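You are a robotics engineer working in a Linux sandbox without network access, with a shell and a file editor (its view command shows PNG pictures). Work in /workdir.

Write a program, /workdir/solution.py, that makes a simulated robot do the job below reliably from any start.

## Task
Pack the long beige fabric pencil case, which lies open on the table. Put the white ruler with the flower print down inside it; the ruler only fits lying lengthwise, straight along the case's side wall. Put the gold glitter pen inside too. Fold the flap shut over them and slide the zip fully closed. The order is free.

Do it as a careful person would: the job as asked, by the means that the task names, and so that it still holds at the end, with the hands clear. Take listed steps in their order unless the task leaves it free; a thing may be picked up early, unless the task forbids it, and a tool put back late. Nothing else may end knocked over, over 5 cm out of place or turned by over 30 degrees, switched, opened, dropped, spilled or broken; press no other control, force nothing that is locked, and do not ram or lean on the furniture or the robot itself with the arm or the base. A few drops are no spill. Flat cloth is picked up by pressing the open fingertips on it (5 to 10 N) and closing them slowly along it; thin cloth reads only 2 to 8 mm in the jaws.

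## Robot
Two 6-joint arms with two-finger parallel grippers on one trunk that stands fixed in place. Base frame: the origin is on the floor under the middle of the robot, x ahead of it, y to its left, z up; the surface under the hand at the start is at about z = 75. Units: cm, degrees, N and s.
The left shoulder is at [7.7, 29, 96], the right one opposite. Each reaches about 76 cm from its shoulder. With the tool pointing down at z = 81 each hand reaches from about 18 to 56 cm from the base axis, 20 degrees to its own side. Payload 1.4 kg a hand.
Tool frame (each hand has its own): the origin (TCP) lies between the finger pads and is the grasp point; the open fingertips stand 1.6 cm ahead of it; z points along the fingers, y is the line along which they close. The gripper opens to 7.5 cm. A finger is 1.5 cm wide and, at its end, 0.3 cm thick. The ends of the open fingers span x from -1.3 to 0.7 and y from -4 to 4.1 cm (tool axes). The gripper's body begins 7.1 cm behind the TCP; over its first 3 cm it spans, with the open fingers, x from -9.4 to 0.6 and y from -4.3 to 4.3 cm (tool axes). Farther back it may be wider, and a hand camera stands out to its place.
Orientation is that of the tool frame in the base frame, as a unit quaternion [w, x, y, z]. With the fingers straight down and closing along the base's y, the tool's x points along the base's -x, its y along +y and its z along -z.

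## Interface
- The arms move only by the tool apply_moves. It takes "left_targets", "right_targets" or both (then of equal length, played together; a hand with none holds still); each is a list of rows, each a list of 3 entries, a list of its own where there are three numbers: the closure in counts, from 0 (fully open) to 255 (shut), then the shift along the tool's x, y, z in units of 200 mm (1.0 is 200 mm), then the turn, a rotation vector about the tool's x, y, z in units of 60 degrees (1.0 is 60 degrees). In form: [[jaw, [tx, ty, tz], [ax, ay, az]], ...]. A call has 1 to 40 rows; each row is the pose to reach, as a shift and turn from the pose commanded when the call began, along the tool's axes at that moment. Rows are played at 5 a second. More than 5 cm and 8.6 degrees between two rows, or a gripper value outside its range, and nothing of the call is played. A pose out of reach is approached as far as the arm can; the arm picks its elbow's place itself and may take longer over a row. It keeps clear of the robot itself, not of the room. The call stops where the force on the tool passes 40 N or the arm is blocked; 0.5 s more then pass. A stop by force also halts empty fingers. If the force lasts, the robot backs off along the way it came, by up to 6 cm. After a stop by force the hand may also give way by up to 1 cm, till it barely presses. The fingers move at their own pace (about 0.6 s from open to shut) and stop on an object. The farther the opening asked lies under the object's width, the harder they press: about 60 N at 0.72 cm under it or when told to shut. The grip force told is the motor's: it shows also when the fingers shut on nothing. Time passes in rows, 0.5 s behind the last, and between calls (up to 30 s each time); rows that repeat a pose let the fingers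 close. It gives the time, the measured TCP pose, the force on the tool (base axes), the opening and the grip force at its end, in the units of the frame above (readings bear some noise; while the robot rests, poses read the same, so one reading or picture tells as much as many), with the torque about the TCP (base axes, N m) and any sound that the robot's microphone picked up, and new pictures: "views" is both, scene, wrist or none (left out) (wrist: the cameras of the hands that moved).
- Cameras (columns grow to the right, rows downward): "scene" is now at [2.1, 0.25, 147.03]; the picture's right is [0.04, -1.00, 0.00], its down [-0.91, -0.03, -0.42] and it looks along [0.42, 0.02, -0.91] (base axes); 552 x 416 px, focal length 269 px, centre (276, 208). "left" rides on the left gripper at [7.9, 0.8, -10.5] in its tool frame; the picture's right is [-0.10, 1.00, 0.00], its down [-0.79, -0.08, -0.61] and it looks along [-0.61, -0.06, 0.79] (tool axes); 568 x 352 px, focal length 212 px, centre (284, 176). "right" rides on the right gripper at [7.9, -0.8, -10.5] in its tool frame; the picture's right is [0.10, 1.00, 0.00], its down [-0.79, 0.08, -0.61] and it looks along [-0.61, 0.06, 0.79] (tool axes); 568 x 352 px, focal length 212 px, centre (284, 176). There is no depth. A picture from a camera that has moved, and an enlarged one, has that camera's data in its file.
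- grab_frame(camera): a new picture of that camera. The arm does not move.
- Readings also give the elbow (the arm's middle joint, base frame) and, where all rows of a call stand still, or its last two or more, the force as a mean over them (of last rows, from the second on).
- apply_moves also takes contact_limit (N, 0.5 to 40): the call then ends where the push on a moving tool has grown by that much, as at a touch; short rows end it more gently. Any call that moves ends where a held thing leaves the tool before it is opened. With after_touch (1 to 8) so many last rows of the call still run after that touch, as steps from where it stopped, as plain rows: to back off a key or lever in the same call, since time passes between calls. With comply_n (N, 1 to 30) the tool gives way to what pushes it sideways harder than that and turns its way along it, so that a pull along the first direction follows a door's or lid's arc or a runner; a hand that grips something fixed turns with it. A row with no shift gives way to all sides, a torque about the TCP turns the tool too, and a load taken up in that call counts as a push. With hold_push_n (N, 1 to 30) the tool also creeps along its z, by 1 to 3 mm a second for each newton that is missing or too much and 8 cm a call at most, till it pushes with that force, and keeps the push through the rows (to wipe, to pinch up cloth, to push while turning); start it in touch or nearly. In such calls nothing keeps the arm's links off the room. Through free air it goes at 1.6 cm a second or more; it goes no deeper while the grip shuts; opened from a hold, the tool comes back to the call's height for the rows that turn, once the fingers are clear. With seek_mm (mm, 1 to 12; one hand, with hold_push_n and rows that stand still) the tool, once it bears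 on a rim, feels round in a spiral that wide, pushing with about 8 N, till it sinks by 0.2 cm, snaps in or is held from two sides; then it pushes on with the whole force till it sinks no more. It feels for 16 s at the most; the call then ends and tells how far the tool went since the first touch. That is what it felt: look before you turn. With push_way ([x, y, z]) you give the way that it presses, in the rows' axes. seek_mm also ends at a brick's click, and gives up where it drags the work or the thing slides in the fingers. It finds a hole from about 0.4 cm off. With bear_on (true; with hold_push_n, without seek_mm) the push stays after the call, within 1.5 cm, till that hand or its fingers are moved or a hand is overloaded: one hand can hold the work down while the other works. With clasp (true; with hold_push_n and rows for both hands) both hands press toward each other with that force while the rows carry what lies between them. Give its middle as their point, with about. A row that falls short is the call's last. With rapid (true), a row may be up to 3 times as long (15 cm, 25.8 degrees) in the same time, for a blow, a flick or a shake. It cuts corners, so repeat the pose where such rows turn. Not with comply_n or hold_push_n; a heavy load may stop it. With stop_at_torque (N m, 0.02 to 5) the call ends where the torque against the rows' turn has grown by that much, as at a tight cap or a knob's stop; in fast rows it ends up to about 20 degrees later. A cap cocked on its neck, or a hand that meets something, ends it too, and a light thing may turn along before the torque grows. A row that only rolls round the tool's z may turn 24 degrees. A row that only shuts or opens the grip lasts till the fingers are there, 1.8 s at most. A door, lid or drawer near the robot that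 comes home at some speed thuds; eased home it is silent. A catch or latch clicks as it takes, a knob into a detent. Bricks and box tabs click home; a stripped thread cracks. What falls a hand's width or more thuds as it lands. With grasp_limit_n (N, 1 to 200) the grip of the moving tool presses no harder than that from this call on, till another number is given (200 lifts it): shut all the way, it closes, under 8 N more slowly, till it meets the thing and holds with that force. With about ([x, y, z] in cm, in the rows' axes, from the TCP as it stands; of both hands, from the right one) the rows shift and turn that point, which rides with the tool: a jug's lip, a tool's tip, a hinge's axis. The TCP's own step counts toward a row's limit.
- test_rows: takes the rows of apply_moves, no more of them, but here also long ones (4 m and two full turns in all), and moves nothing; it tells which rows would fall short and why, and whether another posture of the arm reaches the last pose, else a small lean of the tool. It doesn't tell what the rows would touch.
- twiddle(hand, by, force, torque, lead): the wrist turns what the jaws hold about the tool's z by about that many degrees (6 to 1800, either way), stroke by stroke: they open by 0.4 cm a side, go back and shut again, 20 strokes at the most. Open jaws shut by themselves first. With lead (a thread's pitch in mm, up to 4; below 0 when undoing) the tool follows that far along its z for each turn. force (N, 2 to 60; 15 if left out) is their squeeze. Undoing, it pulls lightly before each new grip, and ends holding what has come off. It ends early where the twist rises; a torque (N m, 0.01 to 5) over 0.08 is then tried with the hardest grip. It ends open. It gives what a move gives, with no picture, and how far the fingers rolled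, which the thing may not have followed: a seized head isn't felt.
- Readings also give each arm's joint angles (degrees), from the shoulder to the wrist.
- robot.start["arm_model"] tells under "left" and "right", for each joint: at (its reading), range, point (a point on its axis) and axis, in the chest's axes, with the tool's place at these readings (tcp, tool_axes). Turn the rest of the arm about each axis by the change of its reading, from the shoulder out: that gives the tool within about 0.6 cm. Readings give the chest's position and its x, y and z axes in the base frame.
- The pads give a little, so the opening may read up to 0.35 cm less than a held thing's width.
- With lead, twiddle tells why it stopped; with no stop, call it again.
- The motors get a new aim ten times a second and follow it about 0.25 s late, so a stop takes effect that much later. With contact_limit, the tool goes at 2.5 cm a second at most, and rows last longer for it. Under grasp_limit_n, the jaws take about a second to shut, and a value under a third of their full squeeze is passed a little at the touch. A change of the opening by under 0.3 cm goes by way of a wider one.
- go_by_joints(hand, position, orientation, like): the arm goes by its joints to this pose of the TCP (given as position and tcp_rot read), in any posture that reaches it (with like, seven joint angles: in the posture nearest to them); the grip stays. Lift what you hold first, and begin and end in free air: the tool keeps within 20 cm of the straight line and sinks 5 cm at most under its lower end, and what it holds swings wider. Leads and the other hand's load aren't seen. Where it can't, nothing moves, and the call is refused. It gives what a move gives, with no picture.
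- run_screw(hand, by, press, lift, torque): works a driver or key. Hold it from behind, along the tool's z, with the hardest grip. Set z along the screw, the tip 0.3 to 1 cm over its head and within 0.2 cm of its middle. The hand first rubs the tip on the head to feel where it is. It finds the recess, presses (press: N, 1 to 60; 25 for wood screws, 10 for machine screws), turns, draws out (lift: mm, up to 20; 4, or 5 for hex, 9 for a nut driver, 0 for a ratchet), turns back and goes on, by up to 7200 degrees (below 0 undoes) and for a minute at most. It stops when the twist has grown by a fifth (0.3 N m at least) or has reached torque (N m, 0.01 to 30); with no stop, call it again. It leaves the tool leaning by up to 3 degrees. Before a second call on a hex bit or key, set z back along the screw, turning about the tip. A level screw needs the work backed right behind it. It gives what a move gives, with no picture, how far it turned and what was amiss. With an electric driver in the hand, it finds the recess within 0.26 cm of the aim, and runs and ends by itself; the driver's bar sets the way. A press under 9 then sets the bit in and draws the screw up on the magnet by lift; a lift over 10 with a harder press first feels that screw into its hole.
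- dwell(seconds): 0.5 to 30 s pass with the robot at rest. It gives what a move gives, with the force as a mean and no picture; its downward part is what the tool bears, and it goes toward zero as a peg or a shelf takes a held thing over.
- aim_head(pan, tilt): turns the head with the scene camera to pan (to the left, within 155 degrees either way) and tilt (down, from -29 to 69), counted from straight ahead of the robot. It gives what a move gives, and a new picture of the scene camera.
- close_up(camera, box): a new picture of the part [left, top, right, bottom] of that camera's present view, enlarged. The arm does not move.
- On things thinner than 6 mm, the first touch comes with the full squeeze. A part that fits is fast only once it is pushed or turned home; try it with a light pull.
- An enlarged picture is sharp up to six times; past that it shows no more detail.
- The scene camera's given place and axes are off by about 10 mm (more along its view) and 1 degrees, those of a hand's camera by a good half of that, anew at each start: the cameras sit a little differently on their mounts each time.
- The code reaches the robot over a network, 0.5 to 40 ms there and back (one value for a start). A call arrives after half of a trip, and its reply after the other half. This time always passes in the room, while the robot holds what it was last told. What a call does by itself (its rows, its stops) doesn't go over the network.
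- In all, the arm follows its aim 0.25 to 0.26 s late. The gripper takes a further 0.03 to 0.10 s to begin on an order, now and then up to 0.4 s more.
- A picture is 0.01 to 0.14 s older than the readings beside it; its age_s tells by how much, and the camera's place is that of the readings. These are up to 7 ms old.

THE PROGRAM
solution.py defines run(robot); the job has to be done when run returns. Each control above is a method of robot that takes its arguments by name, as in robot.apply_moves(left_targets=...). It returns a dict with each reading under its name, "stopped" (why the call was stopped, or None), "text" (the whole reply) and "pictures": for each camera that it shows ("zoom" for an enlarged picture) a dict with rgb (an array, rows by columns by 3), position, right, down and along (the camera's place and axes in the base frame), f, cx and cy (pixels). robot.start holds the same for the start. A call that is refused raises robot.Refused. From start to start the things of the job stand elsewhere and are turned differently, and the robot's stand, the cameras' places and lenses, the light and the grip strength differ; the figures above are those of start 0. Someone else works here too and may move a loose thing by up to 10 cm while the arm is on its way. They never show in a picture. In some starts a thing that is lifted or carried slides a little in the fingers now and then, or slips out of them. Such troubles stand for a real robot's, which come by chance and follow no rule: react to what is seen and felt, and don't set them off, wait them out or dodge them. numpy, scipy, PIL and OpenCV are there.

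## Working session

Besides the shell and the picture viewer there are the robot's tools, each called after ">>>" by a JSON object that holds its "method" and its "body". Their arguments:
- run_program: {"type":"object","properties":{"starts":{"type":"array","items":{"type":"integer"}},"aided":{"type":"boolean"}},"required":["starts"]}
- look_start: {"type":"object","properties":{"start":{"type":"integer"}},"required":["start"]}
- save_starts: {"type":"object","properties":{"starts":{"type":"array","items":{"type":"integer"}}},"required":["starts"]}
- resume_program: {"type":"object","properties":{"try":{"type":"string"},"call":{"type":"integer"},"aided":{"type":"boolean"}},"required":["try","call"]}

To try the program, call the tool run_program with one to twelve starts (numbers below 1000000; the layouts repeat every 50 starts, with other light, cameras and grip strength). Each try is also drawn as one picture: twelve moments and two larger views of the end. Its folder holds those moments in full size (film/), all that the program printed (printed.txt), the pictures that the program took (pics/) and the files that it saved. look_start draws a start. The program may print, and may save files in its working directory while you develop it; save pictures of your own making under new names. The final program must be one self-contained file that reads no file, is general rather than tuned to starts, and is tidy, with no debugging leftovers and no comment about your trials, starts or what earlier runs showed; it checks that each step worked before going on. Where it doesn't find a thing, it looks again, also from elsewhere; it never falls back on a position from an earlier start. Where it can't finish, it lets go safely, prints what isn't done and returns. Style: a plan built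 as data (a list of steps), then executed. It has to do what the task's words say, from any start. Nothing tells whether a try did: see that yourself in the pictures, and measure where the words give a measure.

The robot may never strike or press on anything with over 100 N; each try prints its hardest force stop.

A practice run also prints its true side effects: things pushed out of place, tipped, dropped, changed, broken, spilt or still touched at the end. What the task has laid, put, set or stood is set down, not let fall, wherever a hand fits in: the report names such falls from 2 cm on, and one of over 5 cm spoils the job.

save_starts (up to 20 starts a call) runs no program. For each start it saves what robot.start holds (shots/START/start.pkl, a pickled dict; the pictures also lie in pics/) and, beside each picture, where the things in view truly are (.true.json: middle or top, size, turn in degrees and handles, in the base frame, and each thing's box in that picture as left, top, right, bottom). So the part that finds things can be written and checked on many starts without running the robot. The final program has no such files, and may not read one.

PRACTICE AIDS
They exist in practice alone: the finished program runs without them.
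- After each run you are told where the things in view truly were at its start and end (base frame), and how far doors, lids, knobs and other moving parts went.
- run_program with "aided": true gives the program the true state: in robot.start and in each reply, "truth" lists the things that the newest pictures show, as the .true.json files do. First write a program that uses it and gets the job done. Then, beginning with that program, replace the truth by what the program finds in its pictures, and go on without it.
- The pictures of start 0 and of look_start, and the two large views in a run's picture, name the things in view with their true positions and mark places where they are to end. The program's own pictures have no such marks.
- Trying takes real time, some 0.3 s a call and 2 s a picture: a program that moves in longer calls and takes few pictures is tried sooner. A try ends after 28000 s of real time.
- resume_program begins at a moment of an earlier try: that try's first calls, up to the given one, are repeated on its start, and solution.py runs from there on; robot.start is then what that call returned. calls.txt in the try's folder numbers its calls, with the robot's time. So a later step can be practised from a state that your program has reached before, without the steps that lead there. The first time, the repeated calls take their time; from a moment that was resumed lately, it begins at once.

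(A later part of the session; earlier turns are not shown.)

```bash
cd /workdir && cat src/a_base.py src/c_arm.py src/h_run.py src/z_dev.py
```

```text
"""Packs the ruler and the pen into the pencil case, folds its flap shut and closes its zip.

Poses are 4 x 4 matrices in the base frame; units are cm, degrees and N. A thing's frame has its origin on the desk
under its middle, and its x along its length. The zip closes toward the case's +x, and the flap is on its -y side.
"""
import collections
import contextlib
import itertools

import cv2
import numpy as np
from scipy.ndimage import gaussian_filter
from scipy.optimize import least_squares
from scipy.spatial.distance import cdist
from scipy.spatial.transform import Rotation

DESK = 75.0
TIP = 1.6  # from the TCP to the fingertips
inv, norm = np.linalg.inv, np.linalg.norm


# ---------------------------------------- poses and the arms' geometry

def shift(x=0.0, y=0.0, z=0.0):
    pose = np.eye(4)
    pose[:3, 3] = x, y, z
    return pose


def turn(x=0.0, y=0.0, z=0.0):
    """The pose turned by this rotation vector, in degrees."""
    pose = np.eye(4)
    pose[:3, :3] = cv2.Rodrigues(np.radians([float(x), float(y), float(z)]))[0]
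    return pose


def frame(position, axes):
    pose = shift(*position)
    pose[:3, :3] = axes
    return pose


def carry(pose, points):
    """The points, given in the pose's frame, in the frame that the pose is given in."""
    return np.asarray(points, float) @ pose[:3, :3].T + pose[:3, 3]


def unit(vectors):
    return vectors / np.maximum(norm(vectors, axis=-1, keepdims=True), 1e-9)


def rotation_vector(pose):
    return Rotation.from_matrix(pose[:3, :3]).as_rotvec(degrees=True)


def apart(a, b):
    """Distance and angle between two poses."""
    return norm(a[:3, 3] - b[:3, 3]), norm(rotation_vector(inv(a) @ b))


SIDES = {'left': 1, 'right': -1}
UPPER_ARM, FOREARM, ELBOW_BEND, WRIST_LINK = 26.4, 25.22, 13.76, 7.4
WRIST = np.array([-4.4, 0.0, -16.63])  # where the last two joints' axes meet, in the tool's frame
UP = np.array([0.0, 0.0, 1.0])


def arm_root(side):
    return np.array([6.0, 30.0 * SIDES[side], 96.0])


def solve(side, pose):
    """The joint angles (swing, shoulder, elbow, pitch, yaw, roll) that bring the tool to this pose."""
    wrist = carry(pose, WRIST) - arm_root(side)
    swing = np.arctan2(wrist[1], wrist[0])
    out = np.array([np.cos(swing), np.sin(swing), 0.0])
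    x, y, z = pose[:3, :3].T
    yaw = np.arcsin(np.clip(z[1] * out[0] - z[0] * out[1], -1, 1))
    dip = np.arctan2(z @ out, z[2]) % (2 * np.pi)
    far, high = wrist @ out - 2 - WRIST_LINK * np.sin(dip), wrist[2] - WRIST_LINK * np.cos(dip)
    span = np.hypot(far, high)
    bend = np.arccos(np.clip((span ** 2 - UPPER_ARM ** 2 - FOREARM ** 2) / (2 * UPPER_ARM * FOREARM), -1, 1))
    shoulder = np.arctan2(far, high) - np.arctan2(FOREARM * np.sin(bend), UPPER_ARM + FOREARM * np.cos(bend))
    elbow = bend + np.radians(ELBOW_BEND)
    across = out * np.cos(dip) - UP * np.sin(dip)
    return np.degrees([swing, shoulder, elbow, dip - shoulder - elbow, yaw, np.arctan2(y @ across, x @ across)])


def forearm(side, q):
    """The pose of the forearm's far end at these joint angles."""
    swing, shoulder, elbow = q[:3]
    pose = shift(*arm_root(side)) @ turn(z=swing) @ shift(x=2) @ turn(y=shoulder) @ shift(z=UPPER_ARM)
    return pose @ turn(y=elbow - ELBOW_BEND) @ shift(z=FOREARM)


def place(side, q):
    """The tool's pose at these joint angles."""
    pitch, yaw, roll = q[3:]
    wrist = forearm(side, q) @ turn(y=pitch + ELBOW_BEND) @ shift(z=WRIST_LINK)
    return wrist @ turn(x=-yaw) @ turn(z=-roll) @ shift(*-WRIST)


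def between(a, b, step, angle):
    """Evenly spaced poses from a (left out) to b."""
    distance, twist = apart(a, b)
    count = int(max(distance / step, twist / angle)) + 1
    vector = rotation_vector(inv(a) @ b)
    return [frame(a[:3, 3] + t * (b[:3, 3] - a[:3, 3]), (a @ turn(*(t * vector)))[:3, :3])
            for t in np.arange(1, count + 1) / count]


def hand(x, y, z, pitch=0):
    """The tool pointing down with its fingertips here and its camera toward -x; pitch lowers the camera."""
    return shift(x, y, z) @ turn(y=180 - pitch) @ shift(z=-TIP)
from b_vision import *


# ---------------------------------------- moving an arm

class Trouble(Exception):
    """A step went wrong in a way that a new try may mend."""


def require(condition, trouble):
    if not condition:
        raise Trouble(trouble)


class Arm:
    """One arm. Its poses are true ones: those of the joint readings plus their measured offsets."""

    PLAY = np.array([0.22, 0.56, 0.40, 0.22, 0.27, 0.26])  # how far friction makes each joint trail its command
    STIFFNESS = np.array([70, 70, 70, 11.5, 10.5, 10])  # N m a radian
    MOST_GIVE, MOST_TILT = 8.8, 13.5  # a joint, or the tool, that is farther from its command may count as blocked
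    HOUSING = np.array([[x, y, z] for x, z in ((-9.4, -7.1), (0.6, -7.1), (7, -8), (10.5, -10))
                        for y in (-4.3, 0, 4.3)])  # the underside of the gripper's body and its camera
    BALLS = np.array([[0, 0, 0.6, 1.0], [-1.2, 0, -2, 2.0], [-2, 0, -4.5, 3.0], [-4.4, 0, -13, 4.0],
                      [-4.4, 0, -18, 5.0], [3, 0, -12, 2.5], [8.5, 0, -10.5, 3.0]]
                     + [[x, y, -8.6, 2.8] for x in (-7, -2) for y in (-2, 2)])

    def __init__(self, job, side):
        self.job, self.robot, self.side = job, job.robot, side
        self.offsets, self.mount = np.zeros(6), MOUNTS[side]
        self.jaw = 0
        self.balked = []  # poses that the arm has failed to reach
        self.load, self.held, self.width = None, None, None  # what it holds, its pose in the hand, and the jaws' gap
        self.forget_command()
        self.goal = self.pose

    def forget_command(self):
        self.command, self.slack, self.drift = self.read, np.zeros(6), np.zeros(6)

    def reading(self, name):
        return self.job.reply[f'{self.side}_{name}']

    @property
    def read(self):
        w, x, y, z = self.reading('tcp_rot')
        return frame(self.reading('position'), Rotation.from_quat([x, y, z, w]).as_matrix())

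    @property
    def angles(self):
        return solve(self.side, self.read)

    @property
    def pose(self):
        return place(self.side, self.angles + self.offsets)

    @property
    def gap(self):
        return self.reading('finger_gap')

    @property
    def holds(self):
        return self.load is not None and abs(self.gap - self.width) < min(0.4, 0.6 * self.width)

    def joints(self, pose):
        return solve(self.side, pose) - self.offsets

    def give(self, pose, force):
        """How far each soft joint gives way when the fingertips push so, and how many times the limit that is."""
        q = solve(self.side, pose)
        tips = np.array([carry(place(self.side, q + step), [0, 0, TIP]) for step in np.eye(7, 6)])
        torques = np.degrees((tips[:6] - tips[6]) / 100) @ force
        give = np.degrees(torques / self.STIFFNESS)
        return give, max(abs(give).max() / self.MOST_GIVE, abs(give[1:4].sum()) / self.MOST_TILT, 1)

    def strained(self, pose, force):
        """The pose to aim for, so that the fingertips push with this force where they are."""
        give, excess = self.give(pose, force)
        return place(self.side, solve(self.side, pose) + give / excess)

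    def ease(self, poses):
        """The room (up to 20) that these poses leave to the joints' limits and the trunk; -inf if it is too little.

        Poses like those that the arm has failed to reach rate lower.
        """
        q = np.array([self.joints(pose) for pose in poses])
        trunk = min((carry(pose, [WRIST, self.mount[:3, 3]])[:, 0] - [21, 19]).min() for pose in poses)
        room = min(q[:, 2].min() - 31, 165 - q[:, 2].max(), ([88, 88, 118] - abs(q[:, 3:])).min(), 4 * trunk)
        unlike = [min(norm((pose - bad) * [1, 1, 1, 0.05]) for pose in poses) for bad in self.balked]
        return min(room, 20) - 25 * np.exp(-2 * np.square(unlike)).sum() if room >= 4 else -np.inf

    def height(self, pose):
        """How high over the desk the lowest part of the hand and its load is in this pose."""
        parts = [self.HOUSING, fingers(self.gap)] + ([carry(self.held, CORNERS[self.load])] if self.load else [])
        return carry(pose, np.vstack(parts))[:, 2].min() - DESK

    def balls(self, pose):
        """Balls (x, y, z, radius) that enclose the hand and the forearm in this pose."""
        lower = carry(forearm(self.side, self.joints(pose)), np.outer([0, -6, -12, -18], UP))
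        return np.r_[np.c_[carry(pose, self.BALLS[:, :3]), self.BALLS[:, 3]], np.c_[lower, np.full(4, 4.5)]]

    def send(self, commands, **options):
        """Plays the commanded poses as rows."""
        for first in range(0, len(commands), 40):
            part = commands[first:first + 40]
            steps = [inv(self.command) @ pose for pose in part]
            rows = [[self.jaw, (step[:3, 3] / 20).tolist(), (rotation_vector(step) / 60).tolist()] for step in steps]
            reply = self.job.reply = self.robot.apply_moves(**{self.side + '_targets': rows}, **options)
            self.command = part[-1]
            dev_send(self, reply, len(part))  # DEV
            if reply['stopped'] or 'out of reach' in reply['text']:
                print('   >>', reply['stopped'], [l[:230] for l in reply['text'].split('\n') if 'reach' in l])  # DEV
                for arm in self.job.arms if reply['stopped'] else [self]:
                    arm.forget_command()
                distance, angle = apart(self.read, commands[-1])
                if reply['stopped'] or distance > 2 or angle > 5:
                    self.goal, why = self.pose, reply['stopped'] or 'out of reach'
                    if 'left the tool' not in why:
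                        self.balked.append(commands[-1])
                    raise Trouble(f'the {self.side} arm stopped short: {why}')

    def follow(self, path, free=True):
        """Follows the poses, leading each joint by its friction. In free air it learns what lag is left."""
        q, commands, last = self.angles, [], self.command
        for pose in path:
            before, q = q, self.joints(pose)
            self.slack = np.clip(self.slack + np.sign(q - before) * np.maximum(abs(q - before) - 0.06, 0) / 0.08, -1, 1)
            command = place(self.side, q + self.PLAY * self.slack + self.drift)
            commands += between(last, command, 4.8, 8.4)
            last = command
        self.goal = path[-1]
        self.send(commands)
        if free:
            self.drift += np.clip(np.where(abs(self.slack) > 0.9, 0.6, 0.3) * (q - self.angles), -0.5, 0.5)

    def line(self, *poses, step=2.0, free=True):
        """Goes straight from pose to pose."""
        self.follow([p for a, b in zip((self.goal,) + poses, poses) for p in between(a, b, step, 3 * step)], free)

    def miss(self):
        """Where the fingertips are, from where they should be."""
        return carry(self.pose, [0, 0, TIP]) - carry(self.goal, [0, 0, TIP])

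    def correct(self, within=0.12):
        """Corrects until the fingertips are this near to where they should be."""
        for _ in range(3):
            if norm(self.miss()) > within or apart(self.pose, self.goal)[1] > 4 * within:
                self.follow([self.goal])

    def settle(self, pose, within=0.12, step=2.0):
        self.line(pose, step=step)
        self.correct(within)

    def press(self, depth, limit):
        """Goes down, by the limit at most, until the command lies this deep under what the fingertips meet."""
        while self.miss()[2] < depth - 0.1 and limit > 0:
            step = min(depth - self.miss()[2], limit)
            self.line(shift(z=-step) @ self.goal, step=0.5, free=False)
            limit -= step

    def push(self, force, move=(0, 0, 0)):
        """Pushes with this force on what the fingertips touch, while they move by so much and until the next move."""
        here = self.pose
        way = [self.strained(pose, force) for pose in between(here, shift(*move) @ here, 0.5, 1)]
        self.follow(between(here, self.strained(here, force), 1.5, 4) + way, free=False)
        self.goal = self.pose

    def travel(self, pose):
        """A long move: the joints turn evenly, the TCP keeps as straight as the reach allows, nothing swings low."""
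        here, q0, q1 = self.pose, solve(self.side, self.pose), solve(self.side, pose)
        count = int(max(apart(here, pose)[0] / 3.5, abs(q1 - q0).max() / 6)) + 1

        def on_way(t, straightness):
            swung = place(self.side, q0 + t * (q1 - q0))
            bent = shift(*straightness * ((1 - t) * here + t * pose - swung)[:3, 3]) @ swung
            return shift(z=max((1 - t) * self.height(here) + t * self.height(pose) - self.height(bent), 0)) @ bent

        paths = [[on_way(t, straightness) for t in np.arange(1, count + 1) / count] for straightness in (1, 0.5, 0)]
        self.follow(max(paths, key=lambda path: min(40, *(solve(self.side, pose)[2] for pose in path))))

    def park(self):
        """Goes out to its own side, clear of the desk, the other arm and the scene camera's view."""
        sign = SIDES[self.side]
        pose = shift(20, 50 * sign, 94) @ turn(z=45 * sign) @ hand(0, 0, 0)
        if apart(self.pose, pose)[0] > 5:
            self.aim_jaws(7.5)
            self.travel(pose)

    def aim_jaws(self, gap):
        """Sets the opening that the next move will ask for."""
        self.jaw = int(round(255 * (1 - min(gap, 7.5) / 7.5)))

    def grip(self, gap, force=None):
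        """Sets the jaws to this opening; a force limits how hard they then press."""
        self.aim_jaws(gap)
        self.send([self.command] * 3, **({'grasp_limit_n': force} if force else {}))

    def picture(self):
        return self.robot.grab_frame(camera=self.side)['pictures'][self.side]

    def look(self, box=None):
        """The hand camera's view, or a close-up of it, with the gripper masked."""
        picture = self.robot.close_up(camera=self.side, box=box)['pictures']['zoom'] if box else self.picture()
        return hand_view(picture, self.pose, self.mount, self.gap)
from g_close import *


# ---------------------------------------- the plan

def clear_hands(job):
    """Lays down what the hands still hold, and takes them away from the things."""
    job.reply = job.robot.dwell(seconds=0.5)
    for arm in job.arms:
        if arm.load and not arm.holds:
            job.places[arm.load], arm.load = arm.pose @ arm.held, None
    for arm in sorted(job.arms, key=lambda arm: arm.load is not None):
        with contextlib.suppress(Trouble):
            if arm.height(arm.pose) < 13:
                if not arm.load and arm.gap > 0.05:
                    arm.grip(arm.gap + 0.7)
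                arm.goal = arm.pose
                arm.line(arm.goal, shift(z=0.3) @ arm.goal, arm.goal @ shift(z=-5), step=1.0, free=False)
        with contextlib.suppress(Trouble):
            arm.line(shift(z=max(CARRY_HEIGHT - arm.height(arm.goal), 0)) @ arm.goal)
        if arm.load:
            set_down(job, arm)
        arm.park()


# What each step is for, the step, how many tries it gets, and what is done before a new try.
PLAN = [('find the case, the ruler and the pen', survey, 4, [clear_hands]),
        ('measure the arms against the case', calibrate, 4, [clear_hands, survey]),
        ('put the ruler into the case', pack_ruler, 25, [clear_hands, survey]),
        ('put the pen into the case', pack_pen, 15, [clear_hands, survey]),
        ('fold the flap shut', fold_flap, 4, [clear_hands, survey]),
        ('close the zip', close_zip, 16, [clear_hands, survey, fold_flap]),
        ('leave the case in its place', put_back, 3, [clear_hands, survey]),
        ('take the hands away', clear_hands, 4, [])]


def attempt(job, task, step, tries, remedies):
    """Does a step; after a trouble it applies the remedies and tries again."""
    for count in range(tries):
        try:
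            for action in (remedies if count else []) + [step]:
                action(job)
            return True
        except (Trouble, job.robot.Refused) as trouble:
            print(f'Trying to {task}: {trouble}')
            say(f'[{job.reply["t"]:.0f}] {step.__name__}: {str(trouble)[:100]}'); dev_trouble(job)  # DEV
    return False


def run(robot):
    job = Job(robot)
    dev_start(job)  # DEV
    for index, entry in enumerate(PLAN):
        if not attempt(job, *entry):
            attempt(job, *PLAN[-1])
            print('Not done:', '; '.join(task for task, *_ in PLAN[index:-1]))
            dev_end(job)  # DEV
            return
    print('The ruler and the pen are in the case, and its zip is closed.')
    dev_end(job)  # DEV
import pickle
np.set_printoptions(precision=2,suppress=True,linewidth=170)
NAMES={'ruler':'floral ruler','pen':'glitter pen','case':'pencil case'}
KNOWN={}; LOG=[]
say=print
def print(*a):
    with open('log.txt','a') as f: say(*a,file=f)
def truth(job):
    r=job.robot.test_rows(left_targets=[[0,[0,0,0],[0,0,0]]]); now={}
    for t in r.get('truth') or []:
        if 'top' not in t: now[t['name']]=t
    KNOWN.update(now); return now
def true_case():
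    c=KNOWN['pencil case']; return shift(*c['centre'])@turn(z=c['yaw'])@shift(z=-2)
def centre(job,name): return np.array([0,0,{'ruler':.1,'pen':.55,'case':2}[name]])
def note(job,tag,arm,name=None):
    T=truth(job); name=name or arm.load; s=f"  [{job.reply['t']:.0f}s] {tag} {arm.side[0]} gap {arm.gap:.2f} miss {arm.miss()}"
    if 'pencil case' in KNOWN:
        C=true_case()
        if name and NAMES[name] in T:
            t=T[NAMES[name]]; s+=f" | {name} in case {carry(inv(C),t['centre'])} z{np.array(t['foot_top_z'])-75} yaw {(t['yaw']-KNOWN['pencil case']['yaw']+90*(name=='ruler')+90)%180-90:.0f} tilt {t['tilt']}"
            if tag=='let go' and name=='pen' and NAMES['ruler'] in T: s+=f" RULER tilt {T[NAMES['ruler']]['tilt']}"
            if arm.load: s+=f" err(tool) {carry(inv(arm.pose),t['centre'])-carry(arm.held,centre(job,name))}"
        if 'pencil case' in T:
            c=T['pencil case']; d=inv(job.places['case'])@C; s+=f" | case {d[:3,3]} {rotation_vector(d)[2]:.0f} t{c['tilt']}"
        s+=''.join(f" {n[12:]} {T[n]['now']}" for n in ('pencil case flap','pencil case zip') if n in T)
    print(s)
def dev_draw(view,shape,pose,tag):
    rel=inv(view.pose)@pose; P,n=outline(view,rel,shape,.4); u=view.pixels(carry(rel,P)); im=view.rgb.astype(np.uint8)[:,:,::-1].copy()
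    for p,k,o in zip(u,n,view.sees(u)):
        if o: cv2.line(im,tuple((p*16).astype(int)),tuple(((p+k*2.5)*16).astype(int)),(0,255,0),1,cv2.LINE_AA,4)
    cv2.imwrite(f'v{len(LOG):02d}_{tag}.jpg',im)
def dev_sight(job,arm,name,view,quality,pose,shape):
    T=truth(job); t=T.get(NAMES[name]); d=inv(job.places[name])@pose
    print(f"  sight {name} {arm.side[0]} q {quality:.2f} change {d[:3,3]} {rotation_vector(d)}",'err '+str(carry(inv(pose),t['centre'])-centre(job,name)) if t else '')
    dev_draw(view,shape,pose,name)
    LOG.append(dict(kind='sight',name=name,side=arm.side,rgb=view.rgb.astype(np.uint8),cam=view.pose,f=view.f,tool=arm.pose,gap=arm.gap,load=arm.load,held=arm.held,guess=job.places[name],pose=pose,truth=T))
def dev_load(arm,view,quality,pose):
    job=JOB[0]
    T=truth(job); t=T.get(NAMES[arm.load]); d=inv(arm.pose@arm.held)@pose
    print(f"  load {arm.side[0]} q {quality:.2f} change {d[:3,3]} {rotation_vector(d)}",'err '+str(carry(inv(pose),t['centre'])-centre(job,arm.load)) if t else '')
    dev_draw(view,SHAPES[arm.load][0],pose,'load')
    LOG.append(dict(kind='load',name=arm.load,side=arm.side,rgb=view.rgb.astype(np.uint8),cam=view.pose,f=view.f,tool=arm.pose,gap=arm.gap,held=arm.held,pose=pose,truth=T))
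def dev_end(job):
    pickle.dump(LOG,open('log.pkl','wb'))
    job.robot.aim_head(pan=150,tilt=-20)

JOB=[]
def dev_start(job): JOB.append(job)
def dev_trouble(job):
    T=truth(job)
    if 'pencil case' in KNOWN:
        for n in ('ruler','pen'):
            if NAMES[n] in T and n in job.loose:
                t=T[NAMES[n]]; print(f"    {n} at {np.array(t['centre'])} in case {carry(inv(true_case()),t['centre'])} z{np.array(t['foot_top_z'])-75} yaw {(t['yaw']-KNOWN['pencil case']['yaw']+90*(n=='ruler')+90)%180-90:.0f} tilt {t['tilt']}")
def dev_slider(job,view,x,a,b):
    truth(job); z=KNOWN.get('pencil case zip',{}).get('now',np.nan)
    print(f'  slider {x:.2f} true {8.55-z:.2f} sign {a:.3f} {b:.3f}')
    LOG.append(dict(kind='slider',rgb=view.rgb.astype(np.uint8),cam=view.pose,f=view.f,centre=view.centre,pose=job.places['case'],zip=z,x=x))
def dev_stance(s):
    z=-s.stance[:3,2]; return f"[lean {np.degrees(np.arctan2(z[0],z[2])):.0f} {np.degrees(np.arctan2(z[1],z[2])):.0f} cam {np.degrees(np.arctan2(s.stance[1,0],s.stance[0,0])):.0f}]"
def dev_holder(holder,arm):
    print(f"      holder {holder.spot()} F {np.array(holder.arm.reading('ft_force'))} drawer F {np.array(arm.reading('ft_force'))}")
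ROOM={}

def dev_send(arm,reply,n):
    with open('sends.txt','a') as f:
        q=solve(arm.side,arm.command)
        say(f"{reply['t']:.1f} {arm.side[0]} n{n} cmd {q.round(1)} lag {(q-arm.angles).round(1)} off {np.round(apart(arm.command,arm.read),1)} z {arm.read[2,3]:.2f} F {arm.reading('ft_force')} J {arm.reading('joint angles')}",file=f)
        if reply['stopped'] and 'left the tool' not in reply['stopped']: say(reply['text'],file=f)

def dev_prop(job,arm,name,view,rating,pose,near):
    T=truth(job); t=T.get(NAMES[name])
    print(f"  prop {name} {arm.side[0]} rating {rating:.2f} z {pose[2,3]-75:.1f} tilt {np.degrees(np.arccos(pose[2,2])):.0f}",('err '+str(carry(inv(pose),t['centre'])-centre(job,name))+f" true tilt {t['tilt']}") if t else '')
    dev_draw(view,SHAPES[name][0],pose,'prop')
    LOG.append(dict(kind='prop',name=name,side=arm.side,rgb=view.rgb.astype(np.uint8),clear=view.clear,cam=view.pose,f=view.f,near=near,pose=pose,truth=T,case=job.places['case']))

def dev_pen(job,looks,rating,pose):
    T=truth(job); t=KNOWN.get('glitter pen')
    if pose is not None:
        print(f"  penfit n {len(looks)} rating {rating:.2f} at {carry(pose,[0,0,.55])} yaw {(heading(pose)+90)%180-90:.0f} tilt {np.degrees(np.arcsin(pose[2,0])):.0f}",'TRUE',carry(inv(true_case()),t['centre']),f"z{np.array(t['foot_top_z'])-75} yaw {(t['yaw']-KNOWN['pencil case']['yaw']+90)%180-90:.0f}",'' if 'glitter pen' in T else 'stale')
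        a=[];b=[]
        for v,c,m in looks:
            im=v.rgb.astype(np.uint8)[:,:,::-1].copy(); m=cv2.cvtColor(np.uint8(m*255),cv2.COLOR_GRAY2BGR)
            for I in (im,m):
                for p in v.project(carry(c@pose,[[-7,0,.55],[7,0,.55]])): cv2.circle(I,tuple(p.astype(int)),3,(0,255,0),1)
            a.append(im[:230,90:480]); b.append(m[:230,90:480])
        cv2.imwrite(f'v{len(LOG):02d}_penfit.jpg',np.vstack([np.hstack(a),np.hstack(b)]))
    else: print('  penfit none',len(looks))
    LOG.append(dict(kind='penfit',looks=[(v.rgb.astype(np.uint8),v.clear,v.pose,v.f,v.centre,c,np.uint8(m*255)) for v,c,m in looks],rating=rating,pose=pose,truth=dict(KNOWN)))
```

```bash
cd /workdir && cat src/g_close.py src/f_pack.py
```

```text
from f_pack import *

# ---------------------------------------- the flap and the zip

NIB, PAD = [0.45, 0, TIP], [-0.05, 0, 1.05]  # the fingertips' foremost point and their middle, in the tool's frame
ZIP_OPEN, ZIP_SHUT = -7.45, 8.55  # the slider's middle along the case
STRETCHES = [(-3.0, 0), (0.5, 25), (3.5, 25), (ZIP_SHUT + 0.4, 50)]  # where a draw may end, each with its merit
PRESS, HOLD, DRAW, TUG = np.array([(0, 0, -8), (0, 0, -13), (2.5, 0, 0), (6, 0, 0)])  # forces in the case's axes
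# Stances of a hand over a spot of the case, each after its cost.
UPRIGHT = [(abs(pitch) / 2 + abs(lean), turn(x=lean) @ turn(z=flip) @ hand(NIB[0], 0, 0, pitch))
           for flip in (0, 180) for pitch in range(-30, 41, 10) for lean in range(-16, 17, 8)]
PINCHING = [(cost, shift(x=-carry(stance, PAD)[0]) @ stance) for cost, stance in UPRIGHT]
LEANING = [((x * x + y * y) / 200, turn(x, y) @ turn(z=z) @ hand(0, 0, 0))
           for x in range(-56, 57, 14) for y in range(-56, 57, 14) for z in range(0, 360, 20) if np.hypot(x, y) < 60]


class Station:
    """A hand, and a way to hold it, for work with some force at some spots on the case."""

    def __init__(self, job, arm, cost, stance, spots, force):
        self.job, self.arm, self.stance = job, arm, stance
        self.poses = [self.at(*spot) for spot in spots]
        self.rating = arm.ease(self.poses) - cost
        if self.rating > -np.inf:
            pose, force = self.poses[-1], job.places['case'][:3, :3] @ force
            _, excess = arm.give(pose, force)
            self.rating = min(self.rating, arm.ease([arm.strained(pose, force)]) - cost) - 18 * (excess - 1)

    def at(self, x, y, z):
        """The tool's pose that puts the lowest point of its fingertips at this spot of the case."""
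        return self.job.places['case'] @ shift(x, y, z) @ self.stance

    def spot(self):
        """Where on the case the fingertips are."""
        return carry(inv(self.job.places['case']) @ self.arm.pose, NIB)

    def go_over(self, x, y):
        """Brings the open hand over this spot and looks at the case. Returns the view and the case's shape."""
        self.arm.aim_jaws(7.5)
        self.arm.travel(self.at(x, y, 8.5))
        return sight(self.job, self.arm, 'case', 2)

    def touch(self, gap, way, depth=0.5):
        """Brings the fingertips, this far apart, along the way to the case's top, until they touch it."""
        self.arm.grip(gap, 30)
        self.arm.settle(self.at(*way[0]))
        self.arm.line(*(self.at(*spot) for spot in way[1:]), step=0.5, free=False)
        self.arm.press(depth, depth + 0.7)
        require(self.spot()[2] > 2.7, 'the fingers found no top to the case')

    def push(self, force, along=0):
        """Pushes with this force, given in the case's axes, and moves so far along the case."""
        axes = self.job.places['case'][:3, :3]
        self.arm.push(axes @ force, along * axes[:, 0])

    def bears(self):
        """Tells whether the fingertips press on the case, and not on the desk beside it."""
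        return self.arm.reading('ft_force')[2] > 4 and self.spot()[2] > 1.8

    def rise(self):
        self.arm.line(shift(z=DESK + 9 - self.arm.goal[2, 3]) @ self.arm.goal, step=1.0, free=False)


def stations(job, arms, stances, spots, force):
    """The stations that reach all these spots, and can push with the force at the last one."""
    every = (Station(job, arm, cost, stance, spots, force) for arm in arms for cost, stance in stances
             if carry(stance, Arm.HOUSING)[:, 2].min() > 0.5)
    return [station for station in every if station.rating > -np.inf]


def covered(view, case):
    """Tells whether the case's opening looks like the fabric on the other side of the zip."""
    band = prism(np.arange(-6, 6.1, 0.5), [(y, 3.95) for y in (0.8, 1.0, 1.2, 1.4)])
    fabric, opening = (np.log(sample(view.soft, view.project(carry(case, band * [1, y, 1]))) + 12) for y in (1, -1))
    return np.median(abs(fabric - opening).mean(1)) < 0.25


def expected_slider(job):
    """Places along the case between which the slider should be."""
    return [ZIP_OPEN] if job.slider is None else carry(inv(job.places['case']), job.slider)[:, 0]


def fold_flap(job):
    """Sweeps the flap up by closing the fingers round the case, then presses it down, clear of the slider."""
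    job.shapes['case'], slider = SHAPES['case'], np.mean(expected_slider(job))
    x = np.copysign(max(4.5 - abs(slider), 0), -slider)
    found = stations(job, job.arms, UPRIGHT, [(0, -1, 1.2), (0, -1, 8.5), (x, -1, 4)], PRESS)
    require(found, 'the case is out of reach')
    station = max(found, key=lambda station: station.rating)
    arm, at = station.arm, station.at
    print('station', station.rating, arm.side, dev_stance(station))  # DEV
    job.other(arm).park()
    station.go_over(0, -0.9)
    arm.settle(at(0, -0.9, 5.5))
    arm.line(at(0, -0.9, 1.5), step=1.0)
    for gap, y in ((6.8, -0.7), (6.1, -0.45), (5.4, -0.2), (5.4, 0)):
        arm.aim_jaws(gap)
        arm.line(at(0, y, 1.5), free=False)
    arm.grip(0, 10)
    note(job, 'squeezed', arm)  # DEV
    arm.grip(6.5)
    arm.line(at(0, 0, 6), step=1.0)
    station.go_over(0, -0.9)
    station.touch(0, [(x, -1.7, 6), (x, -1.5, 4.6), (x, -0.8, 3.7)])
    station.push(PRESS)
    note(job, f'pressed {station.spot()} F {arm.reading("ft_force")}', arm)  # DEV
    pressed = station.bears() and station.spot()[2] < 4.7
    station.rise()
    view, shape = station.go_over(0, -0.9)
    print('flap', pressed, shape is SHUT_CASE, covered(view, job.places['case']))  # DEV
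    require(pressed and (shape is SHUT_CASE or covered(view, job.places['case'])), 'the flap is not shut')
    job.shapes['case'] = [SHUT_CASE]


def side_views(job):
    """Hands, with poses in which their cameras show the whole zip aslant from its side; the best come first."""
    case, views = job.places['case'], {}
    for arm, (cost, stance) in itertools.product(job.arms, LEANING):
        pose = case @ shift(z=4) @ stance @ shift(x=-1.5, z=-7.5)
        eye = (inv(case) @ pose @ arm.mount)[:3, 3] - [0, 0, 4]
        ends = carry(inv(pose @ arm.mount) @ case, [(-9.5, 0, 4.5), (9.5, 0, 4.5)])
        in_view = (abs(ends[:, :2] / ends[:, 2:] + [0, 0.45]) < [1.15, 0.27]).all()
        slant = np.degrees(np.arctan2(eye[1], eye[2]))
        if in_view and abs(abs(slant) - 43) < 10 and arm.height(pose) > 7.5:
            rating = arm.ease([pose]) - abs(abs(slant) - 43) - abs(eye[0] - 2) - apart(arm.pose, pose)[0] / 8
            views.setdefault((arm, slant > 0), []).append((rating, arm, pose))
    ranked = sorted(map(best, views.values()), key=lambda view: -view[0])
    return [(arm, pose) for rating, arm, pose in ranked if rating > -np.inf]


def slider_signs(view, case, xs):
    """How much the slider's tab stands out from the fabric, by its ends and its grey, if its middle is at these xs."""
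    eye = carry(inv(case), view.pose[:3, 3]) - [0, 0, 4]

    def colours(xs):
        points = prism(xs, [(-eye[1] / eye[2] * up, 4.65) for up in np.arange(-0.3, 0.35, 0.1)])
        return np.log(sample(view.soft, view.project(carry(case, points.reshape(len(xs), -1, 3)))) + 12)

    rear, front = (gaussian_filter(colours(xs + end), (2.8, 0, 0), order=(1, 0, 0)) for end in (-0.72, 0.72))
    overhangs = xs + 0.72 + (xs - eye[0]) * 0.65 / eye[2] > 8.8
    ends = np.where(overhangs, 0.3 * (rear * rear).mean((1, 2)), -(rear * front).mean((1, 2)))
    warmth = gaussian_filter(colours(xs - 0.35) @ [1, 0, -1], (4, 0))
    return np.sqrt(np.sqrt(np.maximum(ends, 0)) * np.maximum(np.median(warmth, 0) - warmth, 0).mean(1))


def find_slider(job):
    """Where along the case the slider is. It looks from one side after the other until there is little doubt."""
    xs, signs, views = np.arange(-7.8, 8.8, 0.05), 0, side_views(job)
    require(views, 'neither hand can get a view of the zip')
    for arm, pose in views:
        job.other(arm).park()
        arm.aim_jaws(7.5)
        arm.travel(pose)
        view, _ = sight(job, arm, 'case', 5)
        case = job.places['case']
        view = arm.look(box_around(view, carry(case, prism((-9.5, 9.5), [(0, 4), (0, 5)])), 1.05, 95))
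        expected = expected_slider(job)
        surprise = abs(xs - np.clip(xs, min(expected), max(expected)))
        signs = signs + slider_signs(view, case, xs) * (1 + 1.5 * np.exp(-(surprise / 1.5) ** 2))
        x = xs[signs.argmax()]
        lead = signs.max() / (signs[abs(xs - x) > 1.8].max() + 0.005)
        dev_slider(job, view, x, signs.max(), lead); print('   expected', np.round(expected, 2))  # DEV
        if lead > 2.5:
            break
    require(lead > (1 if surprise[signs.argmax()] < 1 else 1.5), 'the slider is not seen')
    return x


def plan_stretch(job, start):
    """A station that draws the slider on from the start, and how far; and one that holds the case down, and where."""
    def drawers(arm, end):
        spots = [(start, 0, 8.5), (end, 0, 8.5), (start, 0, 4), (end + 0.5, 0, 4)]
        for station in stations(job, [arm], PINCHING, spots, TUG if end > ZIP_SHUT else DRAW):
            coming = [shift(-3, 9 * SIDES[arm.side], 2) @ pose for pose in station.poses[:2]]
            yield station, np.vstack([arm.balls(pose) for pose in station.poses + coming])

    def holders(arm, x):
        found = stations(job, [arm], LEANING, [(x, 0, 8.5), (x, 0, 3.5)], HOLD)
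        return [(station, x, arm.balls(station.at(x, 0, 4))) for station in found]

    ways = []
    for arm in job.arms:
        holds = [hold for x in (-7.6, -4.5, 7.6) for hold in holders(job.other(arm), x)]
        for end, merit in STRETCHES:
            for (drawer, a), (holder, x, b) in itertools.product(drawers(arm, end), holds):
                if end > min(start + 1.5, ZIP_SHUT) and not start - 4 < x < end + 4:
                    room = (cdist(a[:, :3], b[:, :3]) - a[:, 3:] - b[:, 3]).min()
                    if room > 0.5:
                        rating = merit + drawer.rating + 0.7 * holder.rating + 10 * min(room, 2.5)
                        ways.append((rating, drawer, end, holder, x))
                        ROOM[ways[-1][1:]] = room  # DEV
    require(ways, 'the zip is out of reach')
    _, drawer, end, holder, hold = best(ways)  # DEV
    print(f'stretch {start:.1f} {end:.1f} hold {hold} room {ROOM[best(ways)[1:]]:.1f}', drawer.arm.side, round(drawer.rating), dev_stance(drawer), 'holder', round(holder.rating), dev_stance(holder))  # DEV
    return best(ways)[1:]


def draw_slider(job, start):
    """One hand holds the case down; the other pinches the slider and draws it on. Tells if that was to its stop."""
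    drawer, end, holder, hold = plan_stretch(job, start)
    arm = drawer.arm
    arm.park()
    holder.go_over(hold, 0)
    holder.touch(0, [(hold, 0, 5.3), (hold, 0, 3.7)])
    holder.push(HOLD)
    note(job, f'held {holder.spot()} F {holder.arm.reading("ft_force")}', holder.arm)  # DEV
    drawer.go_over(min(start + 4, end) if drawer.stance[0, 0] > 0 else start, 0)
    drawer.touch(2.0, [(start, 0, 5.3), (start, 0, 3.7)], 0.8)
    z0 = drawer.spot()[2]  # DEV
    try:
        arm.grip(0)
    except Trouble:
        holder.push(HOLD)
    note(job, f'pinched {drawer.spot()} from {z0:.2f}', arm); dev_holder(holder, arm)  # DEV
    require(0.2 < arm.gap < 0.8, 'the fingers missed the slider')
    offset = drawer.spot()[0] - start
    stages = [(DRAW, x) for x in np.linspace(start, end, int((end - start) / 3) + 2)[1:]]
    for force, x in stages + [(TUG, end)] * (end > ZIP_SHUT):
        dev_holder(holder, arm)  # DEV
        require(holder.bears(), 'the case is not held down')
        slider = drawer.spot() - [offset, 0, 0]
        step = np.clip(x - slider[0], 0, 3.5)
        job.slider = carry(job.places['case'], [slider, slider + [step, 0, 0]])
        drawer.push(force, step)
        note(job, f'drawn {x:.1f} {drawer.spot()} F {arm.reading("ft_force")}', arm)  # DEV
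        require(arm.gap > 0.2, 'the slider slipped out')
        job.slider = carry(job.places['case'], [drawer.spot() - [offset, 0, 0]])
    dev_holder(holder, arm)  # DEV
    drawer.push(DRAW / 3)
    arm.grip(2.2)
    for station in (drawer, holder):
        station.rise()
        station.arm.park()
    note(job, 'zipped', arm)  # DEV
    return end > ZIP_SHUT


def close_zip(job):
    """Closes the zip stretch by stretch, until the slider has been drawn against its stop and is seen there."""
    x = find_slider(job)
    while True:
        start, stopped = x, draw_slider(job, x)
        x = find_slider(job)
        require(x > min(start + 1, ZIP_SHUT - 0.9), 'the slider has not moved on')
        if stopped and (x > ZIP_SHUT - 0.45 or x < start + 0.2):
            return


def put_back(job):
    """Looks whether the work has pushed the case away from its place, and if so lifts it back there."""
    for _ in range(3):
        distance, angle = apart(job.places['case'], job.home)
        if distance < 3 and angle < 15:
            return
        found = stations(job, job.arms, [(cost, stance) for cost, stance in UPRIGHT if abs(stance[2, 1]) < 0.2],
                         [(0, 0, 8.5), (0, 0, 1.0)], PRESS / 8)
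        require(found, 'the case is out of reach')
        station = max(found, key=lambda way: way.rating + way.arm.ease([job.home @ shift(z=2) @ way.stance]))
        arm, home = station.arm, job.home @ shift(z=1) @ station.stance
        job.other(arm).park()
        station.go_over(0, 0)
        arm.settle(station.at(0, 0, 5.5))
        arm.line(station.at(0, 0, 1), step=1.0)
        arm.grip(0, 10)
        require(arm.gap > 4, 'the fingers missed the case')
        arm.line(station.at(0, 0, 2), shift(z=1) @ home, shift(z=-0.3) @ home, step=1.0, free=False)
        arm.grip(7.5)
        station.rise()
        job.places['case'] = job.home
        station.go_over(0, 0)
    raise Trouble('the case is out of its place')
from e_carry import *


# ---------------------------------------- packing

# Leans for going into the opening, each with its cost.
RULER_ROLLS = ((-18, 0), (-10, 2), (-28, 5), (10, 2))
PEN_ROLLS = ((-20, 0), (-10, 3), (-28, 3), (0, 7), (10, 12))


def slot(case, roll, flip):
    """The middle of the case's opening, leaning by the roll."""
    return case @ shift(0, -0.97, 3.5) @ turn(x=-roll) @ turn(z=flip)


def ruler_path(case, roll, flip):
    """Poses of the ruler on edge: one end dips in and slides home, the other follows, and it goes down."""
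    floor = -3.05 / np.cos(np.radians(roll))
    corners = ((-7.2, 5.0, 10), (-7.2, 1.5, 10), (-7.2, -0.9, 10), (-8.45, -0.9, 10), (-8.5, -0.9, 0), (-8.3, floor, 0))
    return [slot(case, roll, flip) @ shift(x, 0, z) @ turn(y=-tilt) @ shift(8.2, 0, 1.55) for x, z, tilt in corners]


def pen_path(case, roll, flip):
    """Poses of the pen, gripped near its high end: the low end dips in, slides home and goes down to the floor."""
    corners = ((-5.0, 7.5), (-5.0, 3.8), (-5.0, 1.3), (-3.4, 1.0), (-3.4, -0.1))
    return [slot(case, roll, flip) @ shift(x, 0, z) @ turn(y=11) @ shift(4.5, 0, -PEN_RADIUS) for x, z in corners]


def put_in(job, arm, path, gaps, lean):
    """Brings the load along the path into the case and sets the jaws to the gaps; they come out along the lean."""
    name = arm.load
    arm.travel(path()[0])
    sight(job, arm, 'case')
    high, over, *way, down = path()
    arm.settle(over, 0.2)
    note(job, 'over', arm)  # DEV
    for poses in (way, [down]):
        require(arm.holds, f'the {name} slipped out')
        arm.line(*poses, step=0.7, free=False)
        note(job, 'in', arm)  # DEV
        require(arm.miss()[2] < 0.7, f'the {name} does not go in')
    for gap in gaps:
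        arm.grip(gap)
    require(abs(arm.gap - arm.width) > 0.12, f'the {name} stays between the fingers')
    arm.load = None
    job.loose.remove(name)
    out = slot(job.places['case'], lean, 0)[:3, 2]
    arm.line(shift(*3 * out) @ arm.goal, step=0.6, free=False)
    arm.line(high)
    note(job, 'let go', arm, name)  # DEV
    arm.park()


def pack_ruler(job):
    """Puts the ruler into the case on its edge, leaning so that it lies down on its print where the arms allow."""
    def puts(giver):
        for (roll, cost), flip, pitch in itertools.product(RULER_ROLLS, (0, 180), (15, 5, 25, 35)):
            poses = [pose @ face_grip(pitch) for pose in ruler_path(job.places['case'], roll, flip)]
            print_up = SIDES[giver.side] * np.cos(np.radians(flip)) * roll < 0
            yield job.other(giver).ease(poses) - cost - abs(pitch - 15) / 3 - 30 * print_up, roll, flip, pitch

    def path():
        return [pose @ inv(taker.held @ on_edge(giver)) for pose in ruler_path(job.places['case'], roll, flip)]

    if 'ruler' not in job.loose:
        return
    chosen = {giver: best(puts(giver)) for giver in job.arms}
    ways = [(rating, giver, pitch, *put) for giver, (rating, *put) in chosen.items() for pitch in PITCHES]
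    end, giver, pitch, roll, flip, taker_pitch = choose_way(job, 'ruler', ways)
    taker = take_ruler(job, giver, end, pitch, taker_pitch)
    put_in(job, taker, path, [0.65], np.sign(roll) * max(abs(roll), 23))


def pack_pen(job):
    """Lowers the pen into the case, one end first."""
    def puts(arm, pitch):
        for (roll, cost), flip in itertools.product(PEN_ROLLS, (0, 180)):
            poses = [pose @ hand(along, 0, 0, pitch) for pose in pen_path(job.places['case'], roll, flip)]
            yield arm.ease(poses) - cost, arm, pitch, roll, flip

    def path():
        return [pose @ inv(arm.held) for pose in pen_path(job.places['case'], roll, flip)]

    if 'pen' not in job.loose:
        return
    along = GRASPS['pen'].along
    ways = [best(puts(arm, pitch)) for arm in job.arms for pitch in PITCHES]
    end, arm, pitch, roll, flip = choose_way(job, 'pen', ways)
    pick(job, arm, 'pen', end, along, pitch)
    put_in(job, arm, path, [1.5, 0.35], roll)
```

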